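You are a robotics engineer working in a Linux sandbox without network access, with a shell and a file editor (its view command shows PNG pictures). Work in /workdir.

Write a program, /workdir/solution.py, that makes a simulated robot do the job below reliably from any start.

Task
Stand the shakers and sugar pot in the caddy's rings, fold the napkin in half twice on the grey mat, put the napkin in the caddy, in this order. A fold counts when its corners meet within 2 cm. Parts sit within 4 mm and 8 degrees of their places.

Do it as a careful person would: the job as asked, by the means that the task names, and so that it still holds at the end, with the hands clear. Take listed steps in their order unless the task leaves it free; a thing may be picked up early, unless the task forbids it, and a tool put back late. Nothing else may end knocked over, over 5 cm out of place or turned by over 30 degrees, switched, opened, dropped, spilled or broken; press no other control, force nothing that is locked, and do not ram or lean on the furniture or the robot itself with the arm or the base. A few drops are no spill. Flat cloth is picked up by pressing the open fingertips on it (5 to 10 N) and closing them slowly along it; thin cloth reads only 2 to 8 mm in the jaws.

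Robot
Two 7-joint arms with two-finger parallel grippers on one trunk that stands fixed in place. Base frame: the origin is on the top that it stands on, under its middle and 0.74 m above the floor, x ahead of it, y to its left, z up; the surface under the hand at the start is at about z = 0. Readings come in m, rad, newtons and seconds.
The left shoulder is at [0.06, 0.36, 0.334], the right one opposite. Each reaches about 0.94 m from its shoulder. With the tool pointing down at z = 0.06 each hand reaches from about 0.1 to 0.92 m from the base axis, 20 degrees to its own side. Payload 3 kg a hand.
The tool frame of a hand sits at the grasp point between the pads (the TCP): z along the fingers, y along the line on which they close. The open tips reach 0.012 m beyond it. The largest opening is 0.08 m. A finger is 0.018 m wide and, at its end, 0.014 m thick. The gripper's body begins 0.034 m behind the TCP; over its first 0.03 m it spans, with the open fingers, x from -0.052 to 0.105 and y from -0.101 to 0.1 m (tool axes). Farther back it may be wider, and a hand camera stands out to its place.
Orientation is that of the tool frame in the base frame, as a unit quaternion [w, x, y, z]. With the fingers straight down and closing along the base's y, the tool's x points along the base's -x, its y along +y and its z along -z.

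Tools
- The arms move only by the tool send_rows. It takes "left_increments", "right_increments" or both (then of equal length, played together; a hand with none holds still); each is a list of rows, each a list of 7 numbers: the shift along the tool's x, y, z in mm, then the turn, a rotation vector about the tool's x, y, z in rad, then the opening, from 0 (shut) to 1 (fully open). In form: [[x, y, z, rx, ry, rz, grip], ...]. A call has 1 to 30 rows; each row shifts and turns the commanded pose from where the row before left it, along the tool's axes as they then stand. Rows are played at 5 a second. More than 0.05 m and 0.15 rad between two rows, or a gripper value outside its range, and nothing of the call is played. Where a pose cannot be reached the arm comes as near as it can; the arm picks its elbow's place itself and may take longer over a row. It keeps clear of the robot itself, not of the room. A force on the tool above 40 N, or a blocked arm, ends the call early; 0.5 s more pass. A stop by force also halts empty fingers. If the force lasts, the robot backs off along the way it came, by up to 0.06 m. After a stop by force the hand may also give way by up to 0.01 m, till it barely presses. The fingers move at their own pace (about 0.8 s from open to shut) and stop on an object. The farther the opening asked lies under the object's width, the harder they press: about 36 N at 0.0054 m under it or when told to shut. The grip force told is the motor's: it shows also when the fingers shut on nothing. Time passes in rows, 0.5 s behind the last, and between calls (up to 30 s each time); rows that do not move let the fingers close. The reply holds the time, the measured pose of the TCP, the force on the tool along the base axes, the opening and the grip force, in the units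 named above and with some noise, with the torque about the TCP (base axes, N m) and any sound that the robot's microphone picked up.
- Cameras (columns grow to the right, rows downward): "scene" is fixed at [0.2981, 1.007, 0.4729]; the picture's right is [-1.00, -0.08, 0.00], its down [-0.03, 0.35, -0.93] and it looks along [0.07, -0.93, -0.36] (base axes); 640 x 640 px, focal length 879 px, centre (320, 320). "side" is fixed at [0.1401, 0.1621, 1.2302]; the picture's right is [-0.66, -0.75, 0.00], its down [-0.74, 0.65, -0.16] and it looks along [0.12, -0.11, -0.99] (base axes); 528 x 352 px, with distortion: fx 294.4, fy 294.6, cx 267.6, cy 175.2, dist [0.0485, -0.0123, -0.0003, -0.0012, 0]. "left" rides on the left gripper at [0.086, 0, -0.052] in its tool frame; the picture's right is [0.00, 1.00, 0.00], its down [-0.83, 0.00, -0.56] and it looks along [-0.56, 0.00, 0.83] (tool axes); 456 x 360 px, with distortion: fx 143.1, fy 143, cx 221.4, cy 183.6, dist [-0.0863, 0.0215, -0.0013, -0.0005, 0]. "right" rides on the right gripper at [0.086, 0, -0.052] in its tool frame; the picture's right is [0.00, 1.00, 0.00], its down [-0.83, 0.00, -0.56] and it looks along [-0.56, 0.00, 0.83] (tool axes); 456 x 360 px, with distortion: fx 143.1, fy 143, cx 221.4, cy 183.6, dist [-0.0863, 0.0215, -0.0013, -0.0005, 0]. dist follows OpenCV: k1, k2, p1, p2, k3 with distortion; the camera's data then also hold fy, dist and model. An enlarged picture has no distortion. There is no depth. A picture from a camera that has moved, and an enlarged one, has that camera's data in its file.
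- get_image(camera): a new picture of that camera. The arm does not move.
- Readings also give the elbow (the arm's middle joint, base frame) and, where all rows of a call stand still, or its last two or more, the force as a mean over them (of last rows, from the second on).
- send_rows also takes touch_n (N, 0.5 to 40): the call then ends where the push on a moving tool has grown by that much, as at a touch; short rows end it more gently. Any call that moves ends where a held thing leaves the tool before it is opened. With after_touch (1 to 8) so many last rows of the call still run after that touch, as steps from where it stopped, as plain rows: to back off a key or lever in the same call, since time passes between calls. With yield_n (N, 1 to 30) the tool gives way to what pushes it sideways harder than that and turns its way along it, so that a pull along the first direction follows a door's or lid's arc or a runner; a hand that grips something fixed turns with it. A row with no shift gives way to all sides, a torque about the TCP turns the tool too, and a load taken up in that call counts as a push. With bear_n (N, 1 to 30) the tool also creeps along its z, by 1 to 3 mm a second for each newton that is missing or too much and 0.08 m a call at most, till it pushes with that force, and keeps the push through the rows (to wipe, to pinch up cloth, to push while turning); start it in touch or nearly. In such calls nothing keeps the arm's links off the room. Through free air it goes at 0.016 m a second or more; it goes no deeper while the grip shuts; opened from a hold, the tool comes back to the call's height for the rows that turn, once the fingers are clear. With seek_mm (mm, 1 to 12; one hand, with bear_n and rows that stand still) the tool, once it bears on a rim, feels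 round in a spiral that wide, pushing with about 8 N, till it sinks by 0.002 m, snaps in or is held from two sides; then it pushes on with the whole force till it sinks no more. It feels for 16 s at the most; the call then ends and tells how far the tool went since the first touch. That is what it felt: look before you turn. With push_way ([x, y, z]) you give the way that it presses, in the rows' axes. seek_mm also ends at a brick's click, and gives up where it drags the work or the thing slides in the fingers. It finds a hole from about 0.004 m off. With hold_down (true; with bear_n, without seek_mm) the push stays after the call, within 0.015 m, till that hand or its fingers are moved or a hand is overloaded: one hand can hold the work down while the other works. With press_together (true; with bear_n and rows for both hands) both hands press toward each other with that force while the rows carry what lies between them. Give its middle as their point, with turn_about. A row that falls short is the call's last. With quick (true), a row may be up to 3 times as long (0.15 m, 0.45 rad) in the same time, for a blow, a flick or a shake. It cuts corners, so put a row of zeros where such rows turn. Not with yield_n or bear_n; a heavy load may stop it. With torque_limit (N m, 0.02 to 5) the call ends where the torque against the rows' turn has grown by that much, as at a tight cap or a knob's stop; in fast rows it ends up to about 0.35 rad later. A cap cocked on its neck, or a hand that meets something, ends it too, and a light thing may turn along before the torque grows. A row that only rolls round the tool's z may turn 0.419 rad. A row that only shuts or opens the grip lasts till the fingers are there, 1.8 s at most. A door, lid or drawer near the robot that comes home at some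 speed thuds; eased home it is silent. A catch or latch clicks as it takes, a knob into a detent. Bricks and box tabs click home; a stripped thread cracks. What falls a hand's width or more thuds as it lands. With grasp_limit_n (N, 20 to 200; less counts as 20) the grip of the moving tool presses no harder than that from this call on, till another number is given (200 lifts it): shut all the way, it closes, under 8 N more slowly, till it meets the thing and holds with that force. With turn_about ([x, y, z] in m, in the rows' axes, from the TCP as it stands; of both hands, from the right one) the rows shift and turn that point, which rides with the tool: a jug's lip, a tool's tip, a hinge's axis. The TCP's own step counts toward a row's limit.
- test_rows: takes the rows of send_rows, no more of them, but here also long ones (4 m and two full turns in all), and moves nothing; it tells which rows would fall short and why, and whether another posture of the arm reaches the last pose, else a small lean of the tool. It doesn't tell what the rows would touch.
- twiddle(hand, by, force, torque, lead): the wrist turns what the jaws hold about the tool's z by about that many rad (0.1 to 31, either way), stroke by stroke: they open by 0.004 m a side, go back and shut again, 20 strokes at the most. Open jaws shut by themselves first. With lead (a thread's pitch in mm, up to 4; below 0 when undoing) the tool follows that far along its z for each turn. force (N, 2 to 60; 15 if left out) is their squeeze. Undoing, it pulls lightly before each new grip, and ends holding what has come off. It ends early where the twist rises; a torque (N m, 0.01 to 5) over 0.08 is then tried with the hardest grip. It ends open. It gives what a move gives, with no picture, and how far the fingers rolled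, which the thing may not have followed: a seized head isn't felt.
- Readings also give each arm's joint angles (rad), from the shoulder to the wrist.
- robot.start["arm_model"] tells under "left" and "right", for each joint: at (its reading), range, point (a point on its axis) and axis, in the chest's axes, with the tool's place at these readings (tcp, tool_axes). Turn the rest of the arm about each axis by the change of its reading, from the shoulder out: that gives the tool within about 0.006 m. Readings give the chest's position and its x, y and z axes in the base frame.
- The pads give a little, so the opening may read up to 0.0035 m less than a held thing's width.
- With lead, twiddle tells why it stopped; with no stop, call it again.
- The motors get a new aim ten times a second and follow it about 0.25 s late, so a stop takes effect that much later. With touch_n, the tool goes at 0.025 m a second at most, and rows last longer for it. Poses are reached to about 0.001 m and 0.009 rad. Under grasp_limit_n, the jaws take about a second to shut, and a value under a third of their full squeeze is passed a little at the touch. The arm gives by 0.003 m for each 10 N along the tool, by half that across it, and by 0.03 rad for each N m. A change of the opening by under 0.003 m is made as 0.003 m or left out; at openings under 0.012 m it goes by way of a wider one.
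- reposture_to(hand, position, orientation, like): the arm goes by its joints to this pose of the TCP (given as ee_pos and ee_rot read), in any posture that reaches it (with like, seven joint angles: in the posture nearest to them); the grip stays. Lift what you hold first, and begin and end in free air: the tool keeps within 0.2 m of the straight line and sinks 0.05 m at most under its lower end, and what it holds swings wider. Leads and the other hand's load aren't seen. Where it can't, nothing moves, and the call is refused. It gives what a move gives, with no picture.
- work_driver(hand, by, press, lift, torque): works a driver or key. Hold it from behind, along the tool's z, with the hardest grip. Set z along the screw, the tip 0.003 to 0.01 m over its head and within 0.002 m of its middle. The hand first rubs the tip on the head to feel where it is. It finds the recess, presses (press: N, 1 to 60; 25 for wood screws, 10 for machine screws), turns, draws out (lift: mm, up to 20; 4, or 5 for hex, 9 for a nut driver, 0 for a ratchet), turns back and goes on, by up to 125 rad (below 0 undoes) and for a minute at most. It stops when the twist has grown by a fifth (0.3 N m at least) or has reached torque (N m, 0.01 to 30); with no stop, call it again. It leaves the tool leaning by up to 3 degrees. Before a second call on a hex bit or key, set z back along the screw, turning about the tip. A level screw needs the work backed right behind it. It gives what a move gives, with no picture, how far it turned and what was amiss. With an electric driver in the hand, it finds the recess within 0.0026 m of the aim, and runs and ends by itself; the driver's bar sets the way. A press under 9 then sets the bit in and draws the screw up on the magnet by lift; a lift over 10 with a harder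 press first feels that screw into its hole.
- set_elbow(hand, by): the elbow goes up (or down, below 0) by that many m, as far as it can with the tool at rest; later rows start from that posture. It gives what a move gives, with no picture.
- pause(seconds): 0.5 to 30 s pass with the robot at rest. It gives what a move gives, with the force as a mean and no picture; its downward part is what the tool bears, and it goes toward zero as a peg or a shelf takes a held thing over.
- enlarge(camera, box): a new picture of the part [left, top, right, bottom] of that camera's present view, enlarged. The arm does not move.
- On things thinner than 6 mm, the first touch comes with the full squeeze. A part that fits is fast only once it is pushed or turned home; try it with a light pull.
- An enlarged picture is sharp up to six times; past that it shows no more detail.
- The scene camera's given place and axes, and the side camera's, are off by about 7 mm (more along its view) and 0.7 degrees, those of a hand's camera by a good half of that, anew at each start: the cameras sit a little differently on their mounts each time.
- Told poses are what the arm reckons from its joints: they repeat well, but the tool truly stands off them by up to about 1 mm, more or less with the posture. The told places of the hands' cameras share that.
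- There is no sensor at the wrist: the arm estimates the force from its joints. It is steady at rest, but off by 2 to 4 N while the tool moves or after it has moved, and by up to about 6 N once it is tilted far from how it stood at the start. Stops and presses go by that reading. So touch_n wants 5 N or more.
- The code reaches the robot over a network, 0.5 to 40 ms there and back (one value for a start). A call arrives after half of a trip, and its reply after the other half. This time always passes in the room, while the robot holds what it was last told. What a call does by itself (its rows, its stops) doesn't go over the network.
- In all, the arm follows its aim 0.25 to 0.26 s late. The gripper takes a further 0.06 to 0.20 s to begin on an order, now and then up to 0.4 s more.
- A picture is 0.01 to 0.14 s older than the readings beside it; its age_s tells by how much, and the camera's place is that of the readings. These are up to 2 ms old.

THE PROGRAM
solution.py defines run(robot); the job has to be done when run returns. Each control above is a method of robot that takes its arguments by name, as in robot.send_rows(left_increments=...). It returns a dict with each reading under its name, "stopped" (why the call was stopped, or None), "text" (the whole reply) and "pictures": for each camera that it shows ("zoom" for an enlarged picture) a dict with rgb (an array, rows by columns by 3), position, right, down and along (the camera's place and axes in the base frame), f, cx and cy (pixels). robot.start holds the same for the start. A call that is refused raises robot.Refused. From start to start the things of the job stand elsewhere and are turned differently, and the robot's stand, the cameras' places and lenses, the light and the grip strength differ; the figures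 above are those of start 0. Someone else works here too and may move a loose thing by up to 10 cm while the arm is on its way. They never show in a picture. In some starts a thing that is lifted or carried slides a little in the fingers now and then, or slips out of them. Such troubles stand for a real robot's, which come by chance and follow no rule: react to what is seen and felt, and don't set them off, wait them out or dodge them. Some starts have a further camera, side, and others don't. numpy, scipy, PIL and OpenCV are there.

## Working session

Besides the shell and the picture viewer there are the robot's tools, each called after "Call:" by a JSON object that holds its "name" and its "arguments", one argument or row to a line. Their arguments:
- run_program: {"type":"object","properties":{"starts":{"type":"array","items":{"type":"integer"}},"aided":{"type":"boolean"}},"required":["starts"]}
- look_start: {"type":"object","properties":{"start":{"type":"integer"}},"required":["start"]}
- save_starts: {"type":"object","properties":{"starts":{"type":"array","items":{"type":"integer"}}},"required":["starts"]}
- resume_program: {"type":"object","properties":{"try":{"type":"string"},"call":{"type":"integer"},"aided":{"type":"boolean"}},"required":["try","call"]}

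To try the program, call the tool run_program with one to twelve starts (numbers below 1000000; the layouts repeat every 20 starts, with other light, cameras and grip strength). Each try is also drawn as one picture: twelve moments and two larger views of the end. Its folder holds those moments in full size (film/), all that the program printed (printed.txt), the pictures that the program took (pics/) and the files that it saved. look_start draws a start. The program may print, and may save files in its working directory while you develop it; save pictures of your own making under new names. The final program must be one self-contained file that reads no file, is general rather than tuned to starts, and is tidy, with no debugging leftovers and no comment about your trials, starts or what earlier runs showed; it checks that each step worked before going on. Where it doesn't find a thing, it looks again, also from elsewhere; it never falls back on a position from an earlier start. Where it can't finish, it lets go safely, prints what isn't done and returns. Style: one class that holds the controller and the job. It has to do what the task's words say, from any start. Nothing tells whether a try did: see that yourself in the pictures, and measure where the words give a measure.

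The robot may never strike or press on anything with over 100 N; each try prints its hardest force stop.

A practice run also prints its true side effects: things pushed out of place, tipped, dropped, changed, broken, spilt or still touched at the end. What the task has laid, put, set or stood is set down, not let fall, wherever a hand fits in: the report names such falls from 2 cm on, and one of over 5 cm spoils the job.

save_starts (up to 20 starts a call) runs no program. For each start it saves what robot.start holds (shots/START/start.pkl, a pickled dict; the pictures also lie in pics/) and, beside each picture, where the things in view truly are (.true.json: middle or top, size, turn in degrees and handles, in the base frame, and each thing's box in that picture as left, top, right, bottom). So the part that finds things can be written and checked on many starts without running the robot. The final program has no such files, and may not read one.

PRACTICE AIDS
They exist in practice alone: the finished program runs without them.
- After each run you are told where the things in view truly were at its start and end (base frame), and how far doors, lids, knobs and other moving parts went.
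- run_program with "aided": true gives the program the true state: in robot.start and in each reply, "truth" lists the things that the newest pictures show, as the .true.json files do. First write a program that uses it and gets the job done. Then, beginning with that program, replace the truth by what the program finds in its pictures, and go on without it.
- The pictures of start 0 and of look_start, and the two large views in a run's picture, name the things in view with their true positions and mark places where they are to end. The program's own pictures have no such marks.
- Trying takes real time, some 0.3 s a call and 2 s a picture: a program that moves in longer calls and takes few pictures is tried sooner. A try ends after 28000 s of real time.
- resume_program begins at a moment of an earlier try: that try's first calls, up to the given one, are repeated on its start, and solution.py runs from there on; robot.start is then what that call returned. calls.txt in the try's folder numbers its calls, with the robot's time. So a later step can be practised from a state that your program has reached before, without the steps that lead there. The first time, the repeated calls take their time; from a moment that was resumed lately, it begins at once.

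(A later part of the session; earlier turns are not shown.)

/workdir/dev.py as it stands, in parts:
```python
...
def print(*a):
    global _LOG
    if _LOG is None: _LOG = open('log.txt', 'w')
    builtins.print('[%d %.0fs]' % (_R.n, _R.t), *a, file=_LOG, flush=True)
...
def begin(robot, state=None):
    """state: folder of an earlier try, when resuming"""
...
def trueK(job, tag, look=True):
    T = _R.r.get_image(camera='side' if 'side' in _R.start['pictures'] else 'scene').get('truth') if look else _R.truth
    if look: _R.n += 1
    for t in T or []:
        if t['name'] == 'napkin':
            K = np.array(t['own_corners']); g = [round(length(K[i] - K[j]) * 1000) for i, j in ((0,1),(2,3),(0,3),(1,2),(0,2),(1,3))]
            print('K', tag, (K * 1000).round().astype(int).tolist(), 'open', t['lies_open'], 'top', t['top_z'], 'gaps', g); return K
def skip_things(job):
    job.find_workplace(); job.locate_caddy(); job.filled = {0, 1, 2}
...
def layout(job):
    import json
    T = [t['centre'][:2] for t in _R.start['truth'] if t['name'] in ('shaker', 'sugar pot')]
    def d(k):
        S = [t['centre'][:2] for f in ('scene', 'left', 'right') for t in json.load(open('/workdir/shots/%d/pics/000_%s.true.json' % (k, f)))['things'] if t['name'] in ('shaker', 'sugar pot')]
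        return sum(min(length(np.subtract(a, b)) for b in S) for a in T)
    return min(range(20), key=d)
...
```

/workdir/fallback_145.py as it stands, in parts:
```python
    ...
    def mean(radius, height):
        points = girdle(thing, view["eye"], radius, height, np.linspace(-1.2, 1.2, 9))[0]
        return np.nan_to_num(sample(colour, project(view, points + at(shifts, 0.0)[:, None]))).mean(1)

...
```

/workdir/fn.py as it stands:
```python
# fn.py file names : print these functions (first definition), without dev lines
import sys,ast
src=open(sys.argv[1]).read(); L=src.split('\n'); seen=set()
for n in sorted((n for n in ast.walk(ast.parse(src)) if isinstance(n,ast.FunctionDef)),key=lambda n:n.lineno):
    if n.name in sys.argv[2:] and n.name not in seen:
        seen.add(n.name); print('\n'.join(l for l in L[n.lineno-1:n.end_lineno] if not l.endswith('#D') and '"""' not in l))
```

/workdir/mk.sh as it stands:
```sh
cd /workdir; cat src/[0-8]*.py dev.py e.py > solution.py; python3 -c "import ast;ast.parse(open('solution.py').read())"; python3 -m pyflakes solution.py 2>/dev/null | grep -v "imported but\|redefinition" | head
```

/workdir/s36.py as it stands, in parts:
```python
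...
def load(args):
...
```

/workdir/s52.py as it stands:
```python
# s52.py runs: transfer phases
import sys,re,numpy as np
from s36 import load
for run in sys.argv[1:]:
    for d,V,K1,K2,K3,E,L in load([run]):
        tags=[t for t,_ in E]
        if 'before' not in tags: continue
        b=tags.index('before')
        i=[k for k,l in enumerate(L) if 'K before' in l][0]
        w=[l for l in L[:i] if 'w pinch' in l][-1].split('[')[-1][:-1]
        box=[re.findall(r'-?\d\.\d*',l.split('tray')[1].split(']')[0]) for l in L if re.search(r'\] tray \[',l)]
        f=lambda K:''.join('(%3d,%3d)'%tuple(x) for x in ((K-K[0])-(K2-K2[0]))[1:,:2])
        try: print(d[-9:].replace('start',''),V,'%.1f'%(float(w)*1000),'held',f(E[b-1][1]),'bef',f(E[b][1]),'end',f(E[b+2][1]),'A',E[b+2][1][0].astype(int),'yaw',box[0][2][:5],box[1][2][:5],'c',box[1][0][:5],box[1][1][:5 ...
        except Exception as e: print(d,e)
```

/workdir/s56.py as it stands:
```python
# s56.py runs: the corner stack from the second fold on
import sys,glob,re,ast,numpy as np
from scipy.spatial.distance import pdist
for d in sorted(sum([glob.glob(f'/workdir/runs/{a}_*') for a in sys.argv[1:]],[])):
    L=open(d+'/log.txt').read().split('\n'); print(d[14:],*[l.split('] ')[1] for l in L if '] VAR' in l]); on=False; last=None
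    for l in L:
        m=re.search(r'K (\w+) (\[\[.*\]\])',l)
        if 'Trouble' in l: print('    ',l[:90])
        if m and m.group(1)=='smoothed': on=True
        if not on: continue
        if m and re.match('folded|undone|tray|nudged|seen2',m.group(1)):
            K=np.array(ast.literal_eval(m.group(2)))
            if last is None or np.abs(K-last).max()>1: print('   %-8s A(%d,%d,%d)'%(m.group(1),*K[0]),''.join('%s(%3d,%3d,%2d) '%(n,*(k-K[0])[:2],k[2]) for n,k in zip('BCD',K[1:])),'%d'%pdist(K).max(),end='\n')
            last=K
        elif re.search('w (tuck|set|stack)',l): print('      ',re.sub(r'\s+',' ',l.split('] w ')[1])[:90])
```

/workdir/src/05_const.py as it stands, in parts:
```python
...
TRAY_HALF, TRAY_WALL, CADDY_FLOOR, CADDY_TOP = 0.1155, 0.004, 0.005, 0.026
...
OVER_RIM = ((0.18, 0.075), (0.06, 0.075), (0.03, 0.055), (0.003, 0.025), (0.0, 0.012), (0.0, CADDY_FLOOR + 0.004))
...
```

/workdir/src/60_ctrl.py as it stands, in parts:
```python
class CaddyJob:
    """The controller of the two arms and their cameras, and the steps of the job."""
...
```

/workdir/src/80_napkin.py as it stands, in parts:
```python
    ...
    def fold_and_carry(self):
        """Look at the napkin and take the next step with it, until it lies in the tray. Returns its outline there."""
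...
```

```bash
cd /workdir; python3 s44.py 155; python3 s52.py 155 | cut -c1-170; python3 s56.py 155 | cut -c1-120 | grep -v stack | awk '/start/{p=0} /start(317|319|353|373|312|318)/{p=1} p'; python3 fn.py 40_napkin.py spine_grip | head -3
```

```text
155_310 0 f1 (  3,  4)( -1, -8) mat (  2,  7)( -8,  2)(  8,  2, 3) 16 16 tray (  0, 10)(-15,  5)( -7,  8, 2) 16 15 [4.7, 3.1, 4.0] n28 T
155_312 0 f1 (  3,  6)(  1, -8) mat (  1,  8)( -3,  2)(  6,  9, 5) 11 11 tray ( -2, 11)(-11, 12)( -1,  8, 7) 16 16 [4.1, 3.6, 3.8] n30 
155_314 0 f1 (  2,  5)( -1, -9) mat (  1,  9)( -6,  0)(  4,  6,10) 12 11 tray ( -1, 16)(-11,  9)(  0,  9, 9) 16 16 [7.2, 3.2, 3.2] n28 
155_315 0 f1 (  3,  3)(  0, -4) mat (  2,  7)( -4,  1)(  8,  2, 9) 13 12 tray ( -1, 11)( -5,  7)(  2,  8, 5) 11 11 [6.6, 3.5, 3.1] n28 
155_316 0 f1 (  5,  5)( -2, -6) mat (  3,  7)( -3,  0)( 11,  1,12) 16 14 tray (  2, 10)( -6,  8)(  1,  9, 2) 10 10 [2.6, 3.2, 2.9] n28 
155_317 0 f1 (  2,  4)( -1, -7) mat (  1,  7)(-20, -6)(-14,  4,12) 24 24 tray (  3, 14)(-19,  0)(-10,  6, 7) 26 26 [3.5, 4.0, 3.5] n28 
155_318 0 f1 (  4,  5)( -1, -7) mat (  3,  9)( -4,  5)(  8,  9, 9) 15 12 tray (  2, 17)( -7, 11)(  2,  9, 2) 18 17 [3.9, 3.1, 3.6] n29 
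155_319 0 f1 (  6,  6)( -1, -1) mat (  5,  7)( -2,  5)( 12,  4,13) 18 14 tray ( -5, 14)(-18, 14)( -7,  7, 7) 22 22 [8.9, 3.6, 3.3] n32 
155_325 0 f1 (  5,  4)( -1, -4) mat (  5,  7)(  0, -2)( 14, -2, 3) 14 14 tray (  1, 17)( -2,  7)( 11,  8, 2) 17 17 [10.8, 3.7, 4.1] n28 
155_329 0 f1 (  3,  6)( -1, -7) mat (  2, 10)( -6,  4)(  6,  8,11) 14 12 tray (  0, 14)(-11, 11)(  2,  9,-4) 15 15 [4.0, 3.3, 4.0] n26 
155_353 0 f1 (  6,  6)(  2, -1) mat (  4, 10)(  4, 10)( 28,  7, 6) 29 28 tray ( -1, 20)(-14, 20)( -4,  7, 2) 25 24 [10.5, 2.1, 3.2] n30 
155_373 0 f1 (  4, 10)(  2, -3) mat (  4, 14)( -3,  2)( 10,  2, 5) 14 14 tray (  0, 22)( -8,  9)( -1,  9, 4) 22 22 [2.5, 3.2, 3.1] n28 
0 mat 12 (  3,  8)( -5,  2)(  8,  4, 8) 13 13 sd [[1, 2], [5, 4], [9, 3]] pass 10 10
0 tray 12 (  0, 15)(-11,  9)( -1,  8, 3) 14 14 sd [[2, 4], [5, 5], [5, 1]] pass 8 8
_310 0 4.0 held (  0, -1)(  0, -2)(  1, -2) bef (  0,  0)(  0,  0)(  2, -2) end ( -2,  3)( -7,  4)( -7,  8) A [514  39   9] yaw 0.090 0.107 c 0.576 0.132
_312 0 3.8 held (  1,  0)(  1,  1)(  5, -1) bef (  2,  0)(  2,  2)(  9, -2) end ( -2,  2)(-10, 12)( -6, 14) A [507  32  14] yaw 0.075 0.098 c 0.576 0.126
_314 0 3.2 held (  0,  0)(  1,  0)(  5,  0) bef (  1,  0)(  2,  1)(  4, -2) end ( -1,  6)( -3,  8)(  3,  8) A [500  42  10] yaw 0.078 0.066 c 0.572 0.135
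_315 0 3.1 held (  1,  0)(  2,  0)(  4, -2) bef (  2,  0)(  3,  0)(  4, -4) end ( -3,  4)( -1,  6)(  1,  3) A [497  51  10] yaw 0.070 0.072 c 0.571 0.145
_316 0 2.9 held (  1,  0)(  1,  1)(  3, -2) bef (  3, -1)(  4,  0)(  5, -5) end ( -1,  3)( -2,  8)(  1,  4) A [494  51  11] yaw 0.076 0.080 c 0.568 0.143
_317 0 3.5 held (  0,  0)( -1, -2)(  5, -4) bef (  2,  1)( -2,  4)(  5, -2) end (  2,  7)(  1,  5)(  8, -2) A [516  46   6] yaw 0.155 0.153 c 0.572 0.139
_318 0 3.6 held (  0,  0)(  2,  2)(  3,  1) bef (  1,  0)(  3,  1)(  3, -1) end ( -1,  7)(  0, 10)(  4,  8) A [499  39  16] yaw 0.084 0.110 c 0.568 0.135
_319 0 3.3 held (  1,  0)(  2,  0)(  4, -1) bef (  2, -1)(  2,  0)(  4, -3) end ( -5, 14)(-11, 19)( -5, 18) A [495  39  14] yaw 0.006 0.036 c 0.566 0.129
_325 0 4.1 held (  0, -1)(  1,  0)(  4, -2) bef (  0, -1)(  0,  0)(  3, -3) end ( -3, 10)( -2,  9)(  5,  9) A [518  27   8] yaw 0.230 0.218 c 0.584 0.128
_329 0 4.0 held (  0,  0)(  1,  1)(  2,  0) bef (  1,  0)(  1,  2)(  2,  0) end (  0,  4)(  1,  8)(  6,  5) A [507  36  16] yaw 0.135 0.177 c 0.569 0.134
_353 0 3.2 held (  0,  0)(  0,  0)(  2, -2) bef (  2,  0)(  3, -1)(  3, -5) end ( -2, 11)(-11, 22)(-13, 24) A [458 -34  16] yaw 0.103 0.189 c 0.520 0.068
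_373 0 3.1 held (  0,  0)( -1,  0)(  0, -1) bef (  1, -1)( -1,  0)(  0, -3) end ( -4,  8)( -5,  7)( -5,  8) A [449 -16   6] yaw 0.101 0.091 c 0.521 0.077
155_start312 VAR 0
   seen2    A(421,-293,1) B(  1,  8, 2) C( -3,  2, 9) D(  6,  9, 6)  11
   seen2    A(507,32,14) B( -1, 10, 7) C(-13, 14,11) D(  0, 23,13)  23
       set [ -7. -21.]
   tray1    A(508,30,11) B( -3, 11, 7) C(-15, 14,12) D( -5,  9,18)  20
       set far
   tray2    A(508,30,10) B( -2, 11, 7) C(-11, 12,13) D(  8,  7,18)  20
       set [-10. -3.]
   tray3    A(508,30,11) B( -2, 11, 7) C(-11, 12,13) D( -1,  8,18)  16
155_start317 VAR 0
   seen2    A(406,-288,1) B(  1,  7, 2) C(-20, -6, 2) D(-14,  4,13)  24
   seen2    A(516,46,6) B(  3, 14, 7) C(-19, -1, 8) D( -6,  2,15)  26
       set [-5. 5.]
   tray1    A(516,46,6) B(  3, 14, 7) C(-19,  0, 7) D(-10,  6,13)  26
155_start318 VAR 0
   seen2    A(422,-284,3) B(  3,  9, 2) C( -4,  5, 8) D(  8,  9,12)  15
   seen2    A(499,39,16) B(  2, 16, 7) C( -4, 15,11) D( 12, 17,14)  20
       set [-4. -9.]
   tray1    A(499,38,14) B(  2, 17, 7) C( -7, 11,13) D(  7, 10,15)  18
       set [-7. -4.]
   tray2    A(499,38,14) B(  2, 17, 7) C( -7, 11,12) D(  2,  9,16)  18
155_start319 VAR 0
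   seen2    A(418,-286,1) B(  5,  7, 2) C( -2,  5, 9) D( 12,  4,14)  18
   seen2    A(495,39,14) B(  0, 21, 7) C(-13, 24,14) D(  7, 22,17)  27
       set [-13. -23.]
   tray1    A(496,37,10) B( -5, 14, 6) C(-19, 16,12) D( -3,  5,19)  24
       set far
   tray2    A(496,37,9) B( -5, 14, 6) C(-19, 16,12) D(  9,  3,19)  31
       set far
   tray3    A(496,37,9) B( -5, 14, 6) C(-18, 15,13) D( 22, -1,18)  43
       set [-29. 4.]
   tray4    A(496,37,11) B( -5, 14, 6) C(-18, 15,13) D( -4,  8,16)  23
       set [-7. -3.]
   tray5    A(496,37,11) B( -5, 14, 6) C(-18, 14,12) D( -7,  7,18)  22
155_start353 VAR 0
   seen2    A(400,-292,3) B(  4, 10, 2) C(  4, 10, 3) D( 28,  7, 9)  29
   seen2    A(458,-34,16) B(  2, 21, 7) C( -7, 32, 7) D( 15, 31,13)  34
       set [ -9. -22.]
   tray1    A(458,-35,14) B(  2, 20, 7) C( -9, 23, 6) D(  8, 12,15)  25
       set [-11. -13.]
   tray2    A(459,-36,11) B(  0, 20, 7) C(-14, 20, 6) D(  0,  4,15)  24
       set [-7. -0.]
   tray3    A(459,-36,12) B( -1, 20, 7) C(-14, 20, 6) D( -4,  7,14)  25
155_start373 VAR 0
   seen2    A(403,-298,1) B(  4, 14, 2) C( -3,  2, 4) D( 10,  2, 6)  14
   seen2    A(449,-16,6) B(  0, 22, 7) C( -8,  9, 6) D(  5, 10,11)  22
       set [-7. -3.]
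   tray1    A(449,-16,6) B(  0, 22, 7) C( -8,  9, 6) D( -1,  9,10)  22
  File "/workdir/fn.py", line 3, in <module>
    src=open(sys.argv[1]).read(); L=src.split('\n'); seen=set()
        ~~~~^^^^^^^^^^^^^
FileNotFoundError: [Errno 2] No such file or directory: '40_napkin.py'
```

```bash
cd /workdir && python3 s52.py 150 152 153 | cut -c1-5,7-12,79-170; cat s52.py; cat s36.py | head -30
```

```text
0_88  2.9 hd (  0,  4)(  0,  4)(  3,  6) A [501  34   9] yaw 0.076 0.068 c 0.574 0.127
0_89  4.4 hd ( -1,  4)( -3,  7)(  0,  7) A [510  36   8] yaw 0.067 0.156 c 0.574 0.130
0_90  4.1 hd ( -3,  2)( -5,  3)( -2,  4) A [506  37   8] yaw 0.013 0.094 c 0.576 0.131
0_91  2.5 hd ( -3,  3)( -6,  8)(  0, 15) A [523  14  27] yaw -0.04 0.125 c 0.576 0.113
0_92  3.1 hd ( -5,  4)( -9,  7)( -7,  7) A [506  34  11] yaw 0.008 0.084 c 0.576 0.130
0_93  3.2 hd ( -4,  2)( -7, -3)( -9,  4) A [469 -21  16] yaw -0.11 0.086 c 0.528 0.07
0_94  3.4 hd ( -2,  3)( -6, 11)( -4,  9) A [497  40  12] yaw 0.084 -0.00 c 0.571 0.128
0_95  3.1 hd (  0,  4)(-10, 21)(-12, 21) A [509  25  17] yaw 0.045 0.174 c 0.568 0.126
0_96  3.4 hd (  0,  3)(  3,  5)(  6,  1) A [488  45   9] yaw 0.048 -0.00 c 0.570 0.132
0_97  2.9 hd ( -4,  6)( -7, 12)( -8,  9) A [513  33  15] yaw 0.136 0.210 c 0.570 0.131
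0_98  3.6 hd ( -1,  2)(  1,  0)(  6,  1) A [507  37   6] yaw 0.068 0.133 c 0.580 0.128
0_99  3.9 hd ( -1,  5)(  4, -7)(  5, -3) A [532  32   6] yaw 0.011 0.195 c 0.582 0.126
_150  3.7 hd ( -1,  6)( -5,  8)(  5,  9) A [518  28   8] yaw 0.079 0.133 c 0.585 0.125
_151  4.0 hd (  1,  2)(  1,  4)(  6,  3) A [509  42  10] yaw 0.082 0.106 c 0.580 0.138
_152  4.5 hd ( -1,  5)( -2,  2)(  4,  1) A [515  35   6] yaw 0.087 0.11 c 0.580 0.127
_154  3.0 hd (  1,  4)(  2,  1)(  9,  2) A [502  36   8] yaw 0.105 0.058 c 0.58 0.126
_155  3.5 hd ( -2,  5)( -3, 11)( -5,  9) A [506  45  12] yaw 0.009 -0.00 c 0.574 0.134
_156  3.2 hd (  2,  5)(  1,  3)( 21,  0) A [505  34   7] yaw 0.091 0.075 c 0.579 0.126
_157  3.2 hd ( -4, 13)( -5, 14)(  1, 19) A [535  14  19] yaw 0.057 0.149 c 0.587 0.119
_158  3.1 hd (  0,  4)( -1,  6)(  8,  9) A [512  28  11] yaw 0.063 0.081 c 0.581 0.122
_159  4.3 hd ( -1,  1)(  0,  0)( 11,  2) A [518  27  12] yaw 0.052 0.095 c 0.581 0.120
_160  2.7 hd ( -7, 19)( -8, 22)(  1, 22) A [525  14  14] yaw 0.082 0.084 c 0.586 0.122
_161  5.1 hd ( -2,  5)( -5,  8)( -6,  3) A [508  40   6] yaw 0.079 -0.00 c 0.575 0.125
_162  3.6 hd ( -2,  6)( -4,  4)( -4,  5) A [493  61   6] yaw -0.00 0.034 c 0.565 0.144
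_163  4.2 hd ( 11, 11)( 11, 11)( -2,  3) A [514  33  13] yaw 0.027 0.048 c 0.497 -0.20
_164  4.2 hd (  1,  4)( -5,  8)( -2,  8) A [507  48  10] yaw 0.211 0.158 c 0.571 0.143
_165  4.3 hd (-11, 10)(-11, 10)( -9, 14) A [518  45   6] yaw 0.220 0.226 c 0.496 -0.23
_166  3.0 hd ( -4, 10)( -4,  8)(  2,  6) A [512  36   6] yaw 0.106 0.159 c 0.579 0.133
_167  3.8 hd (  2,  1)(  2,  1)( -1,  3) A [493  67   6] yaw 0.032 0.040 c 0.495 -0.21
_168  3.2 hd ( -5, 13)( -4,  4)( -5, 10) A [523  46   6] yaw 0.069 0.146 c 0.574 0.139
_169  3.2 hd ( -2, 26)( -2, 26)( -6, 13) A [535  25  16] yaw 0.015 0.036 c 0.503 -0.20
_171  3.1 hd (  3,  7)(  3,  7)( -5,  8) A [519  21  15] yaw 0.042 0.042 c 0.495 -0.20
_173  3.3 hd (  0,  8)(  2,  5)(  7, -7) A [458   5   6] yaw 0.004 0.043 c 0.520 0.093
_193  2.6 hd ( -9,  8)( -5, 14)( 14, 19) A [476 -19  15] yaw 0.097 0.097 c 0.475 -0.19
# s52.py runs: transfer phases
import sys,re,numpy as np
from s36 import load
for run in sys.argv[1:]:
    for d,V,K1,K2,K3,E,L in load([run]):
        tags=[t for t,_ in E]
        if 'before' not in tags: continue
        b=tags.index('before')
        i=[k for k,l in enumerate(L) if 'K before' in l][0]
        w=[l for l in L[:i] if 'w pinch' in l][-1].split('[')[-1][:-1]
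        box=[re.findall(r'-?\d\.\d*',l.split('tray')[1].split(']')[0]) for l in L if re.search(r'\] tray \[',l)]
        f=lambda K:''.join('(%3d,%3d)'%tuple(x) for x in ((K-K[0])-(K2-K2[0]))[1:,:2])
        try: print(d[-9:].replace('start',''),V,'%.1f'%(float(w)*1000),'held',f(E[b-1][1]),'bef',f(E[b][1]),'end',f(E[b+2][1]),'A',E[b+2][1][0].astype(int),'yaw',box[0][2][:5],box[1][2][:5],'c',box[1][0][:5],box[1][1][:5])
        except Exception as e: print(d,e)
# s36.py runs: edge lengths after fold 1 against the x offsets after fold 2 and in the tray
import sys,glob,re,ast,numpy as np
def load(args):
  for d in sorted(sum([glob.glob(f'/workdir/runs/{a}_*') for a in args],[]),key=lambda d:(d[:17],int(d.split('start')[1]))):
    try: L=open(d+'/log.txt').read().split('\n')
    except: continue
    E=[];tcp=None;V=''
    for l in L:
        m=re.search(r'K (\w+) (\[\[.*\]\])',l)
        if m: E.append((m.group(1),np.array(ast.literal_eval(m.group(2)),float),tcp))
        elif '] tcp ' in l: tcp=np.array(ast.literal_eval(l.split('tcp ')[1]))*1000
        elif '] VAR' in l: V=l.split('VAR')[1].strip()
    tags=[e[0] for e in E]
    if 'seen2' not in tags or 'seen1' not in tags: continue
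    i=tags.index('seen2'); j=max(k for k in range(i) if tags[k]=='seen1'); h=max(k for k in range(j) if tags[k]=='held'); K,T=E[h][1:]
    B=np.argmin(np.linalg.norm(K-T[0],axis=1)); C=np.argmin(np.linalg.norm(K-T[1],axis=1)); A,D=sorted(set(range(4))-{B,C},key=lambda k:E[j][1][k,0])[:2]
    o=[A,B,C,D]; last=max(k for k in range(len(E)) if tags[k]=='seen2')
    yield d,V,E[j][1][o],E[i][1][o],(E[last][1][o] if last>i else None),[(t,K[o]) for t,K,_ in E],L
if __name__=='__main__':
  R=[]
  for d,V,K1,K2,K3,E,L in load([a for a in sys.argv[1:] if a[0]!='-']):
    if K3 is None or np.abs(K2-K2[0]).max()>45: continue
    n=np.linalg.norm; s=lambda K:(K[1]-K[0]+K[2]-K[3])[0]
    r=[n((K1[3]-K1[0])[:2]),n((K1[2]-K1[1])[:2]),(K1[1]-K1[0])[0],(K1[2]-K1[3])[0],(K2[1]-K2[0])[0],(K2[2]-K2[3])[0],s(K2),s(K3)]; R.append(r)
    if '-q' not in sys.argv: print(d[14:],V,np.round(r).astype(int))
  R=np.array(R); print('AD BC B-A1 C-D1 B-A2 C-D2 sum2 sum3\n',R.mean(0).round(1),'\n',R.std(0).round(1),len(R))
  x=R[:,1]-R[:,0]; print('BC-AD',x.mean().round(1),x.std().round(1),'fit sum2',np.polyfit(x,R[:,6],1).round(2),np.corrcoef(x,R[:,6])[0,1].round(2),'fit sum3',np.polyfit(x,R[:,7],1).round(2),np.corrcoef(x,R[:,7])[0,1].round(2))
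```

```bash
cd /workdir && cat > s59.py <<'EOF'
# s59.py runs: increments before->laid->end
import sys,numpy as np
from s36 import load
for run in sys.argv[1:]:
    R=[]
    for d,V,K1,K2,K3,E,L in load([run]):
        tags=[t for t,_ in E]
        if 'before' not in tags or np.abs(K2-K2[0]).max()>30 or 'undone' in tags: continue
        b=tags.index('before'); r=lambda K:(K-K[0])[1:,:2].ravel()
        R.append(np.r_[r(E[b+1][1])-r(E[b][1]),r(E[b+2][1])-r(E[b+1][1]),E[b+1][1][0],E[b+2][1][0]-E[b+1][1][0]])
    R=np.array(R); print(run,len(R),'\n',R.mean(0).round(1),'\n',R.std(0).round(1))
EOF
python3 s59.py 150 152 154 155 111 119 120 121; grep -n "OVER_RIM =" src_153/05_const.py src_direct/05_const.py fallback_145.py; grep -rn "OVER_RIM =" runs/150_start88/*.py 2>/dev/null; ls runs/150_start88 | grep -v "^p[0-9]"
```

```text
150 12 
 [-2.000e+00  3.700e+00 -3.700e+00  5.300e+00 -3.400e+00  7.000e+00
 -9.000e-01  0.000e+00 -1.200e+00 -4.000e-01 -1.800e+00 -3.000e-01
  5.048e+02  2.870e+01  1.270e+01  3.000e-01  2.000e-01 -7.000e-01] 
 [ 1.2  1.4  3.4  3.9  5.1  3.6  0.9  0.7  1.4  0.5  1.6  0.5 15.5 16.4
  5.7  0.6  0.8  0.6]
152 11 
 [-2.400e+00  6.400e+00 -3.500e+00  5.200e+00 -7.000e-01  8.100e+00
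 -5.000e-01 -1.000e-01 -5.000e-01 -2.000e-01 -6.000e-01 -3.000e-01
  5.139e+02  3.120e+01  1.060e+01  0.000e+00  0.000e+00 -4.000e-01] 
 [1.9 4.2 2.7 5.3 5.  5.5 0.5 0.5 0.7 0.6 1.1 0.9 9.  9.7 3.7 0.4 0.7 0.5]
154 9 
 [-2.900e+00  5.900e+00 -3.600e+00  4.800e+00 -2.000e+00  7.200e+00
 -6.000e-01 -2.000e-01 -6.000e-01 -1.000e-01 -9.000e-01 -1.000e-01
  5.096e+02  3.860e+01  9.800e+00  1.000e-01  2.000e-01 -7.000e-01] 
 [1.2 2.4 3.3 4.  4.1 4.2 0.7 0.4 0.8 1.  1.  0.9 6.6 6.5 2.4 0.3 0.4 0.7]
155 12 
 [-2.500e+00  6.600e+00 -4.700e+00  8.500e+00 -3.300e+00  1.100e+01
 -8.000e-01  2.000e-01 -9.000e-01  6.000e-01 -1.000e+00  6.000e-01
  4.962e+02  2.920e+01  1.190e+01  0.000e+00  1.000e-01 -6.000e-01] 
 [ 1.8  3.5  4.5  5.2  6.   7.2  0.9  0.7  1.7  1.2  1.5  1.  20.7 25.4
  3.4  0.4  0.3  0.8]
111 0 
 nan 
 nan
119 0 
 nan 
 nan
120 0 
 nan 
 nan
121 0 
 nan 
 nan
src_153/05_const.py:61:OVER_RIM = ((0.18, 0.075), (0.06, 0.075), (0.03, 0.055), (0.003, 0.025), (0.0, 0.012), (0.0, CADDY_FLOOR + 0.004))
src_direct/05_const.py:67:OVER_RIM = ((0.17, 0.075), (0.06, 0.075), (0.03, 0.055), (0.003, 0.025), (0.0, 0.012), (0.0, CADDY_FLOOR + 0.004))
fallback_145.py:79:OVER_RIM = ((0.17, 0.075), (0.06, 0.075), (0.03, 0.055), (0.003, 0.025), (0.0, 0.012), (0.0, CADDY_FLOOR + 0.004))
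72:OVER_RIM = ((0.17, 0.075), (0.06, 0.075), (0.03, 0.055), (0.003, 0.025), (0.0, 0.012), (0.0, CADDY_FLOOR + 0.004))
calls.txt
film
film.png
log.txt
pics
printed.txt
solution.py
start.pkl
state.pkl/workdir/s59.py:11: RuntimeWarning: Mean of empty slice.
  R=np.array(R); print(run,len(R),'\n',R.mean(0).round(1),'\n',R.std(0).round(1))
numpy/_core/_methods.py:144: RuntimeWarning: invalid value encountered in scalar divide
  ret = ret.dtype.type(ret / rcount)
numpy/_core/_methods.py:222: RuntimeWarning: Degrees of freedom <= 0 for slice
  ret = _var(a, axis=axis, dtype=dtype, out=out, ddof=ddof,
numpy/_core/_methods.py:180: RuntimeWarning: invalid value encountered in divide
  arrmean = um.true_divide(arrmean, div, out=arrmean,
numpy/_core/_methods.py:214: RuntimeWarning: invalid value encountered in scalar divide
  ret = ret.dtype.type(ret / rcount)
```

```bash
cd /workdir && cat > e.py <<'EOF'
_carry = CaddyJob.carry
V = 0
def carry(self, grips, stations, step=0.015):
    if stations is not OVER_RIM: return _carry(self, grips, stations, step)
    low = CADDY_FLOOR + 0.004
    def go(tag, *st, g=grips):
        _carry(self, g, st, step); trueK(self, 'x' + tag)
    if V in (0, 2):
        go('s100', OVER_RIM[0], (0.1, 0.075)); go('s60', OVER_RIM[1]); go('s40', (0.04, 0.062)); go('s20', (0.03, 0.055), (0.02, 0.044)); go('s0', *OVER_RIM[3:])
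    if V == 0:
        for k in (1, 2, 3): go('push%d' % k, (0.007 * k, low))
        go('fwd', (0.0, low))
    if V == 2:
        go('up', (0.004, 0.025), (0.025, 0.065), (0.06, 0.1)); go('down', (0.025, 0.065), (0.008, 0.025), (0.006, low))
        g = grips['left']
        for k in (1, 2):
            go('twist%d' % k, (0.006, low), g={'left': g._replace(rotation=Rotation.from_euler('z', 0.12 * k) * g.rotation)})
        go('back', (0.0, low))
    if V == 1:
        go('s100', (0.18, 0.09), (0.1, 0.105)); go('s60', (0.06, 0.105)); go('s30', (0.03, 0.105)); go('s10', (0.01, 0.1))
        go('z60', (0.002, 0.06)); go('z25', (0.0, 0.025)); go('s0', (0.0, 0.012), (0.0, low))
CaddyJob.carry = carry
@guarded
def run(robot):
    global V
    job = begin(robot); V = layout(job) % 3; print('VAR', V)
    skip_things(job); job.fold_and_carry()
EOF
sh mk.sh
cat > s60.py <<'EOF'
import sys,numpy as np
from s36 import load
G={}
for d,V,K1,K2,K3,E,L in sorted(load(sys.argv[1:]),key=lambda r:r[1]):
    tags=[t for t,_ in E]
    if 'before' not in tags or np.abs(K2-K2[0]).max()>35: continue
    b=tags.index('before'); r=lambda K:(K-K[0])[1:,:2].ravel(); print(d[14:],V,'bef',r(E[b][1]).astype(int))
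    for t,K in E[b+1:]:
        if t=='laid': continue
        print('    %-8s'%t,'A(%d,%d,%d)'%tuple(K[0]),'(%3d,%3d)(%3d,%3d)(%3d,%3d)'%tuple(r(K)-r(E[b][1])))
        G.setdefault((V,t),[]).append(np.r_[K[0],r(K)-r(E[b][1])])
for k,v in G.items(): print('M',k,len(v),np.mean(v,0).round().astype(int),np.std(v,0)[3:].round().astype(int))
EOF
```

```text
(no output)
```

Call:
{"name": "run_program", "arguments": {
  "starts": [320,321,322,323,324,326,327,328,330,331,332,334],
  "aided": true
}}

```text
start 320: the program ran to its end; ended at 261 s after 141 calls; force stops 0; side effects: none; picture: runs/156_start320/film.png
truly, at the start (base frame, m): shaker middle [0.137, 0.21, 0.037], turned 102.0 degrees; shaker middle [0.464, 0.287, 0.037], turned 108.0 degrees; sugar pot middle [0.249, 0.316, 0.037], turned 91.0 degrees; napkin middle [0.276, 0.108, 0.014], its own corners [[0.219, 0.187, 0.001], [0.19, 0.031, 0.001], [0.351, 0.022, 0.001], [0.353, 0.205, 0.001]], 30% lying open; grey mat top [0.4, -0.285, 0.0], turned 90.0 degrees; caddy top [0.575, 0.125, 0.005], turned 90.0 degrees; caddy middle [0.544, 0.125, 0.013], turned 90.0 degrees
truly, at the end (base frame, m): shaker middle [0.137, 0.21, 0.037], turned 102.0 degrees; shaker middle [0.464, 0.287, 0.037], turned 108.0 degrees; sugar pot middle [0.249, 0.316, 0.037], turned 91.0 degrees; napkin middle [0.571, 0.133, 0.01], its own corners [[0.497, 0.036, 0.013], [0.492, 0.06, 0.006], [0.489, 0.05, 0.011], [0.513, 0.054, 0.018]], 26% lying open; grey mat top [0.4, -0.285, 0.0], turned 90.0 degrees; caddy top [0.575, 0.125, 0.005], turned 90.0 degrees; caddy middle [0.544, 0.125, 0.013], turned 90.0 degrees

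start 321: the program ran to its end; ended at 259 s after 137 calls; force stops 0; side effects: none; picture: runs/156_start321/film.png
truly, at the start (base frame, m): shaker middle [0.232, 0.28, 0.037], turned 112.0 degrees; shaker middle [0.421, 0.312, 0.037], turned 122.0 degrees; sugar pot middle [0.34, 0.346, 0.037], turned 117.0 degrees; napkin middle [0.276, 0.108, 0.014], its own corners [[0.219, 0.187, 0.001], [0.19, 0.031, 0.001], [0.351, 0.022, 0.001], [0.353, 0.205, 0.001]], 30% lying open; grey mat top [0.4, -0.285, 0.0], turned 90.0 degrees; caddy top [0.575, 0.125, 0.005], turned 90.0 degrees; caddy middle [0.544, 0.125, 0.013], turned 90.0 degrees
truly, at the end (base frame, m): shaker middle [0.232, 0.28, 0.037], turned 112.0 degrees; shaker middle [0.421, 0.312, 0.037], turned 122.0 degrees; sugar pot middle [0.34, 0.346, 0.037], turned 117.0 degrees; napkin middle [0.573, 0.163, 0.015], its own corners [[0.489, 0.096, 0.006], [0.49, 0.104, 0.007], [0.482, 0.086, 0.008], [0.503, 0.088, 0.01]], 22% lying open; grey mat top [0.4, -0.285, 0.0], turned 90.0 degrees; caddy top [0.575, 0.125, 0.005], turned 90.0 degrees; caddy middle [0.544, 0.125, 0.013], turned 90.0 degrees

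start 322: the program ran to its end; ended at 270 s after 143 calls; force stops 0; side effects: none; picture: runs/156_start322/film.png
truly, at the start (base frame, m): shaker middle [0.093, 0.122, 0.037], turned 121.0 degrees; shaker middle [0.362, 0.236, 0.037], turned 91.0 degrees; sugar pot middle [0.284, 0.255, 0.037], turned 125.0 degrees; napkin middle [0.276, 0.108, 0.014], its own corners [[0.219, 0.187, 0.001], [0.19, 0.031, 0.001], [0.351, 0.022, 0.001], [0.353, 0.205, 0.001]], 30% lying open; grey mat top [0.4, -0.285, 0.0], turned 90.0 degrees; caddy top [0.575, 0.125, 0.005], turned 90.0 degrees; caddy middle [0.544, 0.125, 0.013], turned 90.0 degrees
truly, at the end (base frame, m): shaker middle [0.093, 0.122, 0.037], turned 121.0 degrees; shaker middle [0.362, 0.236, 0.037], turned 91.0 degrees; sugar pot middle [0.284, 0.255, 0.037], turned 125.0 degrees; napkin middle [0.576, 0.137, 0.011], its own corners [[0.514, 0.048, 0.006], [0.511, 0.058, 0.006], [0.483, 0.051, 0.006], [0.504, 0.071, 0.008]], 28% lying open; grey mat top [0.4, -0.285, 0.0], turned 90.0 degrees; caddy top [0.575, 0.125, 0.005], turned 90.0 degrees; caddy middle [0.544, 0.125, 0.013], turned 90.0 degrees

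start 323: the program ran to its end; ended at 248 s after 132 calls; force stops 0; side effects: none; picture: runs/156_start323/film.png
truly, at the start (base frame, m): shaker middle [0.132, 0.166, 0.037], turned 78.0 degrees; shaker middle [0.346, 0.255, 0.037], turned 122.0 degrees; sugar pot middle [0.369, 0.357, 0.037], turned 122.0 degrees; napkin middle [0.276, 0.108, 0.014], its own corners [[0.219, 0.187, 0.001], [0.19, 0.031, 0.001], [0.351, 0.022, 0.001], [0.353, 0.205, 0.001]], 30% lying open; grey mat top [0.4, -0.285, 0.0], turned 90.0 degrees; caddy top [0.575, 0.125, 0.005], turned 90.0 degrees; caddy middle [0.544, 0.125, 0.013], turned 90.0 degrees
truly, at the end (base frame, m): shaker middle [0.132, 0.166, 0.037], turned 78.0 degrees; shaker middle [0.346, 0.255, 0.037], turned 122.0 degrees; sugar pot middle [0.369, 0.357, 0.037], turned 122.0 degrees; napkin middle [0.573, 0.133, 0.011], its own corners [[0.5, 0.042, 0.006], [0.494, 0.063, 0.006], [0.489, 0.046, 0.009], [0.515, 0.046, 0.009]], 25% lying open; grey mat top [0.4, -0.285, 0.0], turned 90.0 degrees; caddy top [0.575, 0.125, 0.005], turned 90.0 degrees; caddy middle [0.544, 0.125, 0.013], turned 90.0 degrees

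start 324: the program ran to its end; ended at 255 s after 136 calls; force stops 1, the hardest at 40 N; side effects: none; picture: runs/156_start324/film.png
truly, at the start (base frame, m): shaker middle [0.144, 0.21, 0.037], turned 123.0 degrees; shaker middle [0.272, 0.238, 0.037], turned 83.0 degrees; sugar pot middle [0.324, 0.335, 0.037], turned 128.0 degrees; napkin middle [0.276, 0.108, 0.014], its own corners [[0.219, 0.187, 0.001], [0.19, 0.031, 0.001], [0.351, 0.022, 0.001], [0.353, 0.205, 0.001]], 30% lying open; grey mat top [0.4, -0.285, 0.0], turned 90.0 degrees; caddy top [0.575, 0.125, 0.005], turned 90.0 degrees; caddy middle [0.544, 0.125, 0.013], turned 90.0 degrees
truly, at the end (base frame, m): shaker middle [0.144, 0.21, 0.037], turned 123.0 degrees; shaker middle [0.272, 0.238, 0.037], turned 83.0 degrees; sugar pot middle [0.324, 0.335, 0.037], turned 128.0 degrees; napkin middle [0.58, 0.163, 0.016], its own corners [[0.514, 0.079, 0.011], [0.514, 0.091, 0.007], [0.492, 0.097, 0.009], [0.51, 0.096, 0.025]], 20% lying open; grey mat top [0.4, -0.285, 0.0], turned 90.0 degrees; caddy top [0.575, 0.125, 0.005], turned 90.0 degrees; caddy middle [0.544, 0.125, 0.013], turned 90.0 degrees

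start 326: the program ran to its end; ended at 266 s after 141 calls; force stops 0; side effects: none; picture: runs/156_start326/film.png
truly, at the start (base frame, m): shaker middle [0.125, 0.162, 0.037], turned 93.0 degrees; shaker middle [0.314, 0.233, 0.037], turned 103.0 degrees; sugar pot middle [0.402, 0.348, 0.037], turned 111.0 degrees; napkin middle [0.276, 0.108, 0.014], its own corners [[0.219, 0.187, 0.001], [0.19, 0.031, 0.001], [0.351, 0.022, 0.001], [0.353, 0.205, 0.001]], 30% lying open; grey mat top [0.4, -0.285, 0.0], turned 90.0 degrees; caddy top [0.575, 0.125, 0.005], turned 90.0 degrees; caddy middle [0.544, 0.125, 0.013], turned 90.0 degrees
truly, at the end (base frame, m): shaker middle [0.125, 0.162, 0.037], turned 93.0 degrees; shaker middle [0.314, 0.233, 0.037], turned 103.0 degrees; sugar pot middle [0.402, 0.348, 0.037], turned 111.0 degrees; napkin middle [0.582, 0.141, 0.011], its own corners [[0.514, 0.045, 0.007], [0.518, 0.051, 0.007], [0.514, 0.046, 0.014], [0.53, 0.048, 0.011]], 25% lying open; grey mat top [0.4, -0.285, 0.0], turned 90.0 degrees; caddy top [0.575, 0.125, 0.005], turned 90.0 degrees; caddy middle [0.544, 0.125, 0.013], turned 90.0 degrees

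start 327: the program ran to its end; ended at 261 s after 137 calls; force stops 0; side effects: none; picture: runs/156_start327/film.png
truly, at the start (base frame, m): shaker middle [0.125, 0.198, 0.037], turned 65.0 degrees; shaker middle [0.418, 0.291, 0.037], turned 123.0 degrees; sugar pot middle [0.285, 0.267, 0.037], turned 100.0 degrees; napkin middle [0.276, 0.108, 0.014], its own corners [[0.219, 0.187, 0.001], [0.19, 0.031, 0.001], [0.351, 0.022, 0.001], [0.353, 0.205, 0.001]], 30% lying open; grey mat top [0.4, -0.285, 0.0], turned 90.0 degrees; caddy top [0.575, 0.125, 0.005], turned 90.0 degrees; caddy middle [0.544, 0.125, 0.013], turned 90.0 degrees
truly, at the end (base frame, m): shaker middle [0.125, 0.198, 0.037], turned 65.0 degrees; shaker middle [0.418, 0.291, 0.037], turned 123.0 degrees; sugar pot middle [0.285, 0.267, 0.037], turned 100.0 degrees; napkin middle [0.582, 0.165, 0.015], its own corners [[0.508, 0.077, 0.009], [0.512, 0.088, 0.007], [0.504, 0.086, 0.011], [0.521, 0.083, 0.012]], 22% lying open; grey mat top [0.4, -0.285, 0.0], turned 90.0 degrees; caddy top [0.575, 0.125, 0.005], turned 90.0 degrees; caddy middle [0.544, 0.125, 0.013], turned 90.0 degrees

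start 328: the program ran to its end; ended at 267 s after 143 calls; force stops 0; side effects: none; picture: runs/156_start328/film.png
truly, at the start (base frame, m): shaker middle [0.129, 0.158, 0.037], turned 82.0 degrees; shaker middle [0.293, 0.255, 0.037], turned 126.0 degrees; sugar pot middle [0.411, 0.356, 0.037], turned 107.0 degrees; napkin middle [0.276, 0.108, 0.014], its own corners [[0.219, 0.187, 0.001], [0.19, 0.031, 0.001], [0.351, 0.022, 0.001], [0.353, 0.205, 0.001]], 30% lying open; grey mat top [0.4, -0.285, 0.0], turned 90.0 degrees; caddy top [0.575, 0.125, 0.005], turned 90.0 degrees; caddy middle [0.544, 0.125, 0.013], turned 90.0 degrees
truly, at the end (base frame, m): shaker middle [0.129, 0.158, 0.037], turned 82.0 degrees; shaker middle [0.293, 0.255, 0.037], turned 126.0 degrees; sugar pot middle [0.411, 0.356, 0.037], turned 107.0 degrees; napkin middle [0.581, 0.129, 0.01], its own corners [[0.517, 0.027, 0.01], [0.52, 0.035, 0.008], [0.513, 0.035, 0.011], [0.538, 0.037, 0.017]], 25% lying open; grey mat top [0.4, -0.285, 0.0], turned 90.0 degrees; caddy top [0.575, 0.125, 0.005], turned 90.0 degrees; caddy middle [0.544, 0.125, 0.013], turned 90.0 degrees

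start 330: the program ran to its end; ended at 263 s after 137 calls; force stops 0; side effects: none; picture: runs/156_start330/film.png
truly, at the start (base frame, m): shaker middle [0.123, 0.161, 0.037], turned 78.0 degrees; shaker middle [0.362, 0.247, 0.037], turned 99.0 degrees; sugar pot middle [0.377, 0.341, 0.037], turned 104.0 degrees; napkin middle [0.276, 0.108, 0.014], its own corners [[0.219, 0.187, 0.001], [0.19, 0.031, 0.001], [0.351, 0.022, 0.001], [0.353, 0.205, 0.001]], 30% lying open; grey mat top [0.4, -0.285, 0.0], turned 90.0 degrees; caddy top [0.575, 0.125, 0.005], turned 90.0 degrees; caddy middle [0.544, 0.125, 0.013], turned 90.0 degrees
truly, at the end (base frame, m): shaker middle [0.123, 0.161, 0.037], turned 78.0 degrees; shaker middle [0.362, 0.247, 0.037], turned 99.0 degrees; sugar pot middle [0.377, 0.341, 0.037], turned 104.0 degrees; napkin middle [0.577, 0.161, 0.014], its own corners [[0.499, 0.086, 0.007], [0.501, 0.096, 0.007], [0.494, 0.079, 0.011], [0.512, 0.077, 0.007]], 23% lying open; grey mat top [0.4, -0.285, 0.0], turned 90.0 degrees; caddy top [0.575, 0.125, 0.005], turned 90.0 degrees; caddy middle [0.544, 0.125, 0.013], turned 90.0 degrees

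start 331: the program ran to its end; ended at 264 s after 143 calls; force stops 0; side effects: none; picture: runs/156_start331/film.png
truly, at the start (base frame, m): shaker middle [0.244, 0.311, 0.037], turned 69.0 degrees; shaker middle [0.311, 0.247, 0.037], turned 105.0 degrees; sugar pot middle [0.321, 0.332, 0.037], turned 118.0 degrees; napkin middle [0.276, 0.108, 0.014], its own corners [[0.219, 0.187, 0.001], [0.19, 0.031, 0.001], [0.351, 0.022, 0.001], [0.353, 0.205, 0.001]], 30% lying open; grey mat top [0.4, -0.285, 0.0], turned 90.0 degrees; caddy top [0.575, 0.125, 0.005], turned 90.0 degrees; caddy middle [0.544, 0.125, 0.013], turned 90.0 degrees
truly, at the end (base frame, m): shaker middle [0.244, 0.311, 0.037], turned 69.0 degrees; shaker middle [0.311, 0.247, 0.037], turned 105.0 degrees; sugar pot middle [0.321, 0.332, 0.037], turned 118.0 degrees; napkin middle [0.584, 0.131, 0.011], its own corners [[0.539, 0.014, 0.016], [0.533, 0.032, 0.008], [0.513, 0.04, 0.01], [0.521, 0.055, 0.014]], 26% lying open; grey mat top [0.4, -0.285, 0.0], turned 90.0 degrees; caddy top [0.575, 0.125, 0.005], turned 90.0 degrees; caddy middle [0.544, 0.125, 0.013], turned 90.0 degrees

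start 332: the program ran to its end; ended at 264 s after 140 calls; force stops 0; side effects: none; picture: runs/156_start332/film.png
truly, at the start (base frame, m): shaker middle [0.132, 0.253, 0.037], turned 100.0 degrees; shaker middle [0.294, 0.264, 0.037], turned 99.0 degrees; sugar pot middle [0.385, 0.342, 0.037], turned 108.0 degrees; napkin middle [0.276, 0.108, 0.014], its own corners [[0.219, 0.187, 0.001], [0.19, 0.031, 0.001], [0.351, 0.022, 0.001], [0.353, 0.205, 0.001]], 30% lying open; grey mat top [0.4, -0.285, 0.0], turned 90.0 degrees; caddy top [0.575, 0.125, 0.005], turned 90.0 degrees; caddy middle [0.544, 0.125, 0.013], turned 90.0 degrees
truly, at the end (base frame, m): shaker middle [0.132, 0.253, 0.037], turned 100.0 degrees; shaker middle [0.294, 0.264, 0.037], turned 99.0 degrees; sugar pot middle [0.385, 0.342, 0.037], turned 108.0 degrees; napkin middle [0.578, 0.136, 0.011], its own corners [[0.505, 0.047, 0.008], [0.504, 0.053, 0.008], [0.507, 0.041, 0.012], [0.531, 0.042, 0.008]], 25% lying open; grey mat top [0.4, -0.285, 0.0], turned 90.0 degrees; caddy top [0.575, 0.125, 0.005], turned 90.0 degrees; caddy middle [0.544, 0.125, 0.013], turned 90.0 degrees

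start 334: the program ran to its end; ended at 265 s after 143 calls; force stops 0; side effects: none; picture: runs/156_start334/film.png
truly, at the start (base frame, m): shaker middle [0.303, 0.297, 0.037], turned 129.0 degrees; shaker middle [0.454, 0.289, 0.037], turned 73.0 degrees; sugar pot middle [0.379, 0.351, 0.037], turned 103.0 degrees; napkin middle [0.276, 0.108, 0.014], its own corners [[0.219, 0.187, 0.001], [0.19, 0.031, 0.001], [0.351, 0.022, 0.001], [0.353, 0.205, 0.001]], 30% lying open; grey mat top [0.4, -0.285, 0.0], turned 90.0 degrees; caddy top [0.575, 0.125, 0.005], turned 90.0 degrees; caddy middle [0.544, 0.125, 0.013], turned 90.0 degrees
truly, at the end (base frame, m): shaker middle [0.303, 0.297, 0.037], turned 129.0 degrees; shaker middle [0.454, 0.289, 0.037], turned 73.0 degrees; sugar pot middle [0.379, 0.351, 0.037], turned 103.0 degrees; napkin middle [0.582, 0.129, 0.01], its own corners [[0.532, 0.014, 0.016], [0.528, 0.035, 0.007], [0.508, 0.043, 0.01], [0.528, 0.04, 0.011]], 27% lying open; grey mat top [0.4, -0.285, 0.0], turned 90.0 degrees; caddy top [0.575, 0.125, 0.005], turned 90.0 degrees; caddy middle [0.544, 0.125, 0.013], turned 90.0 degrees
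```

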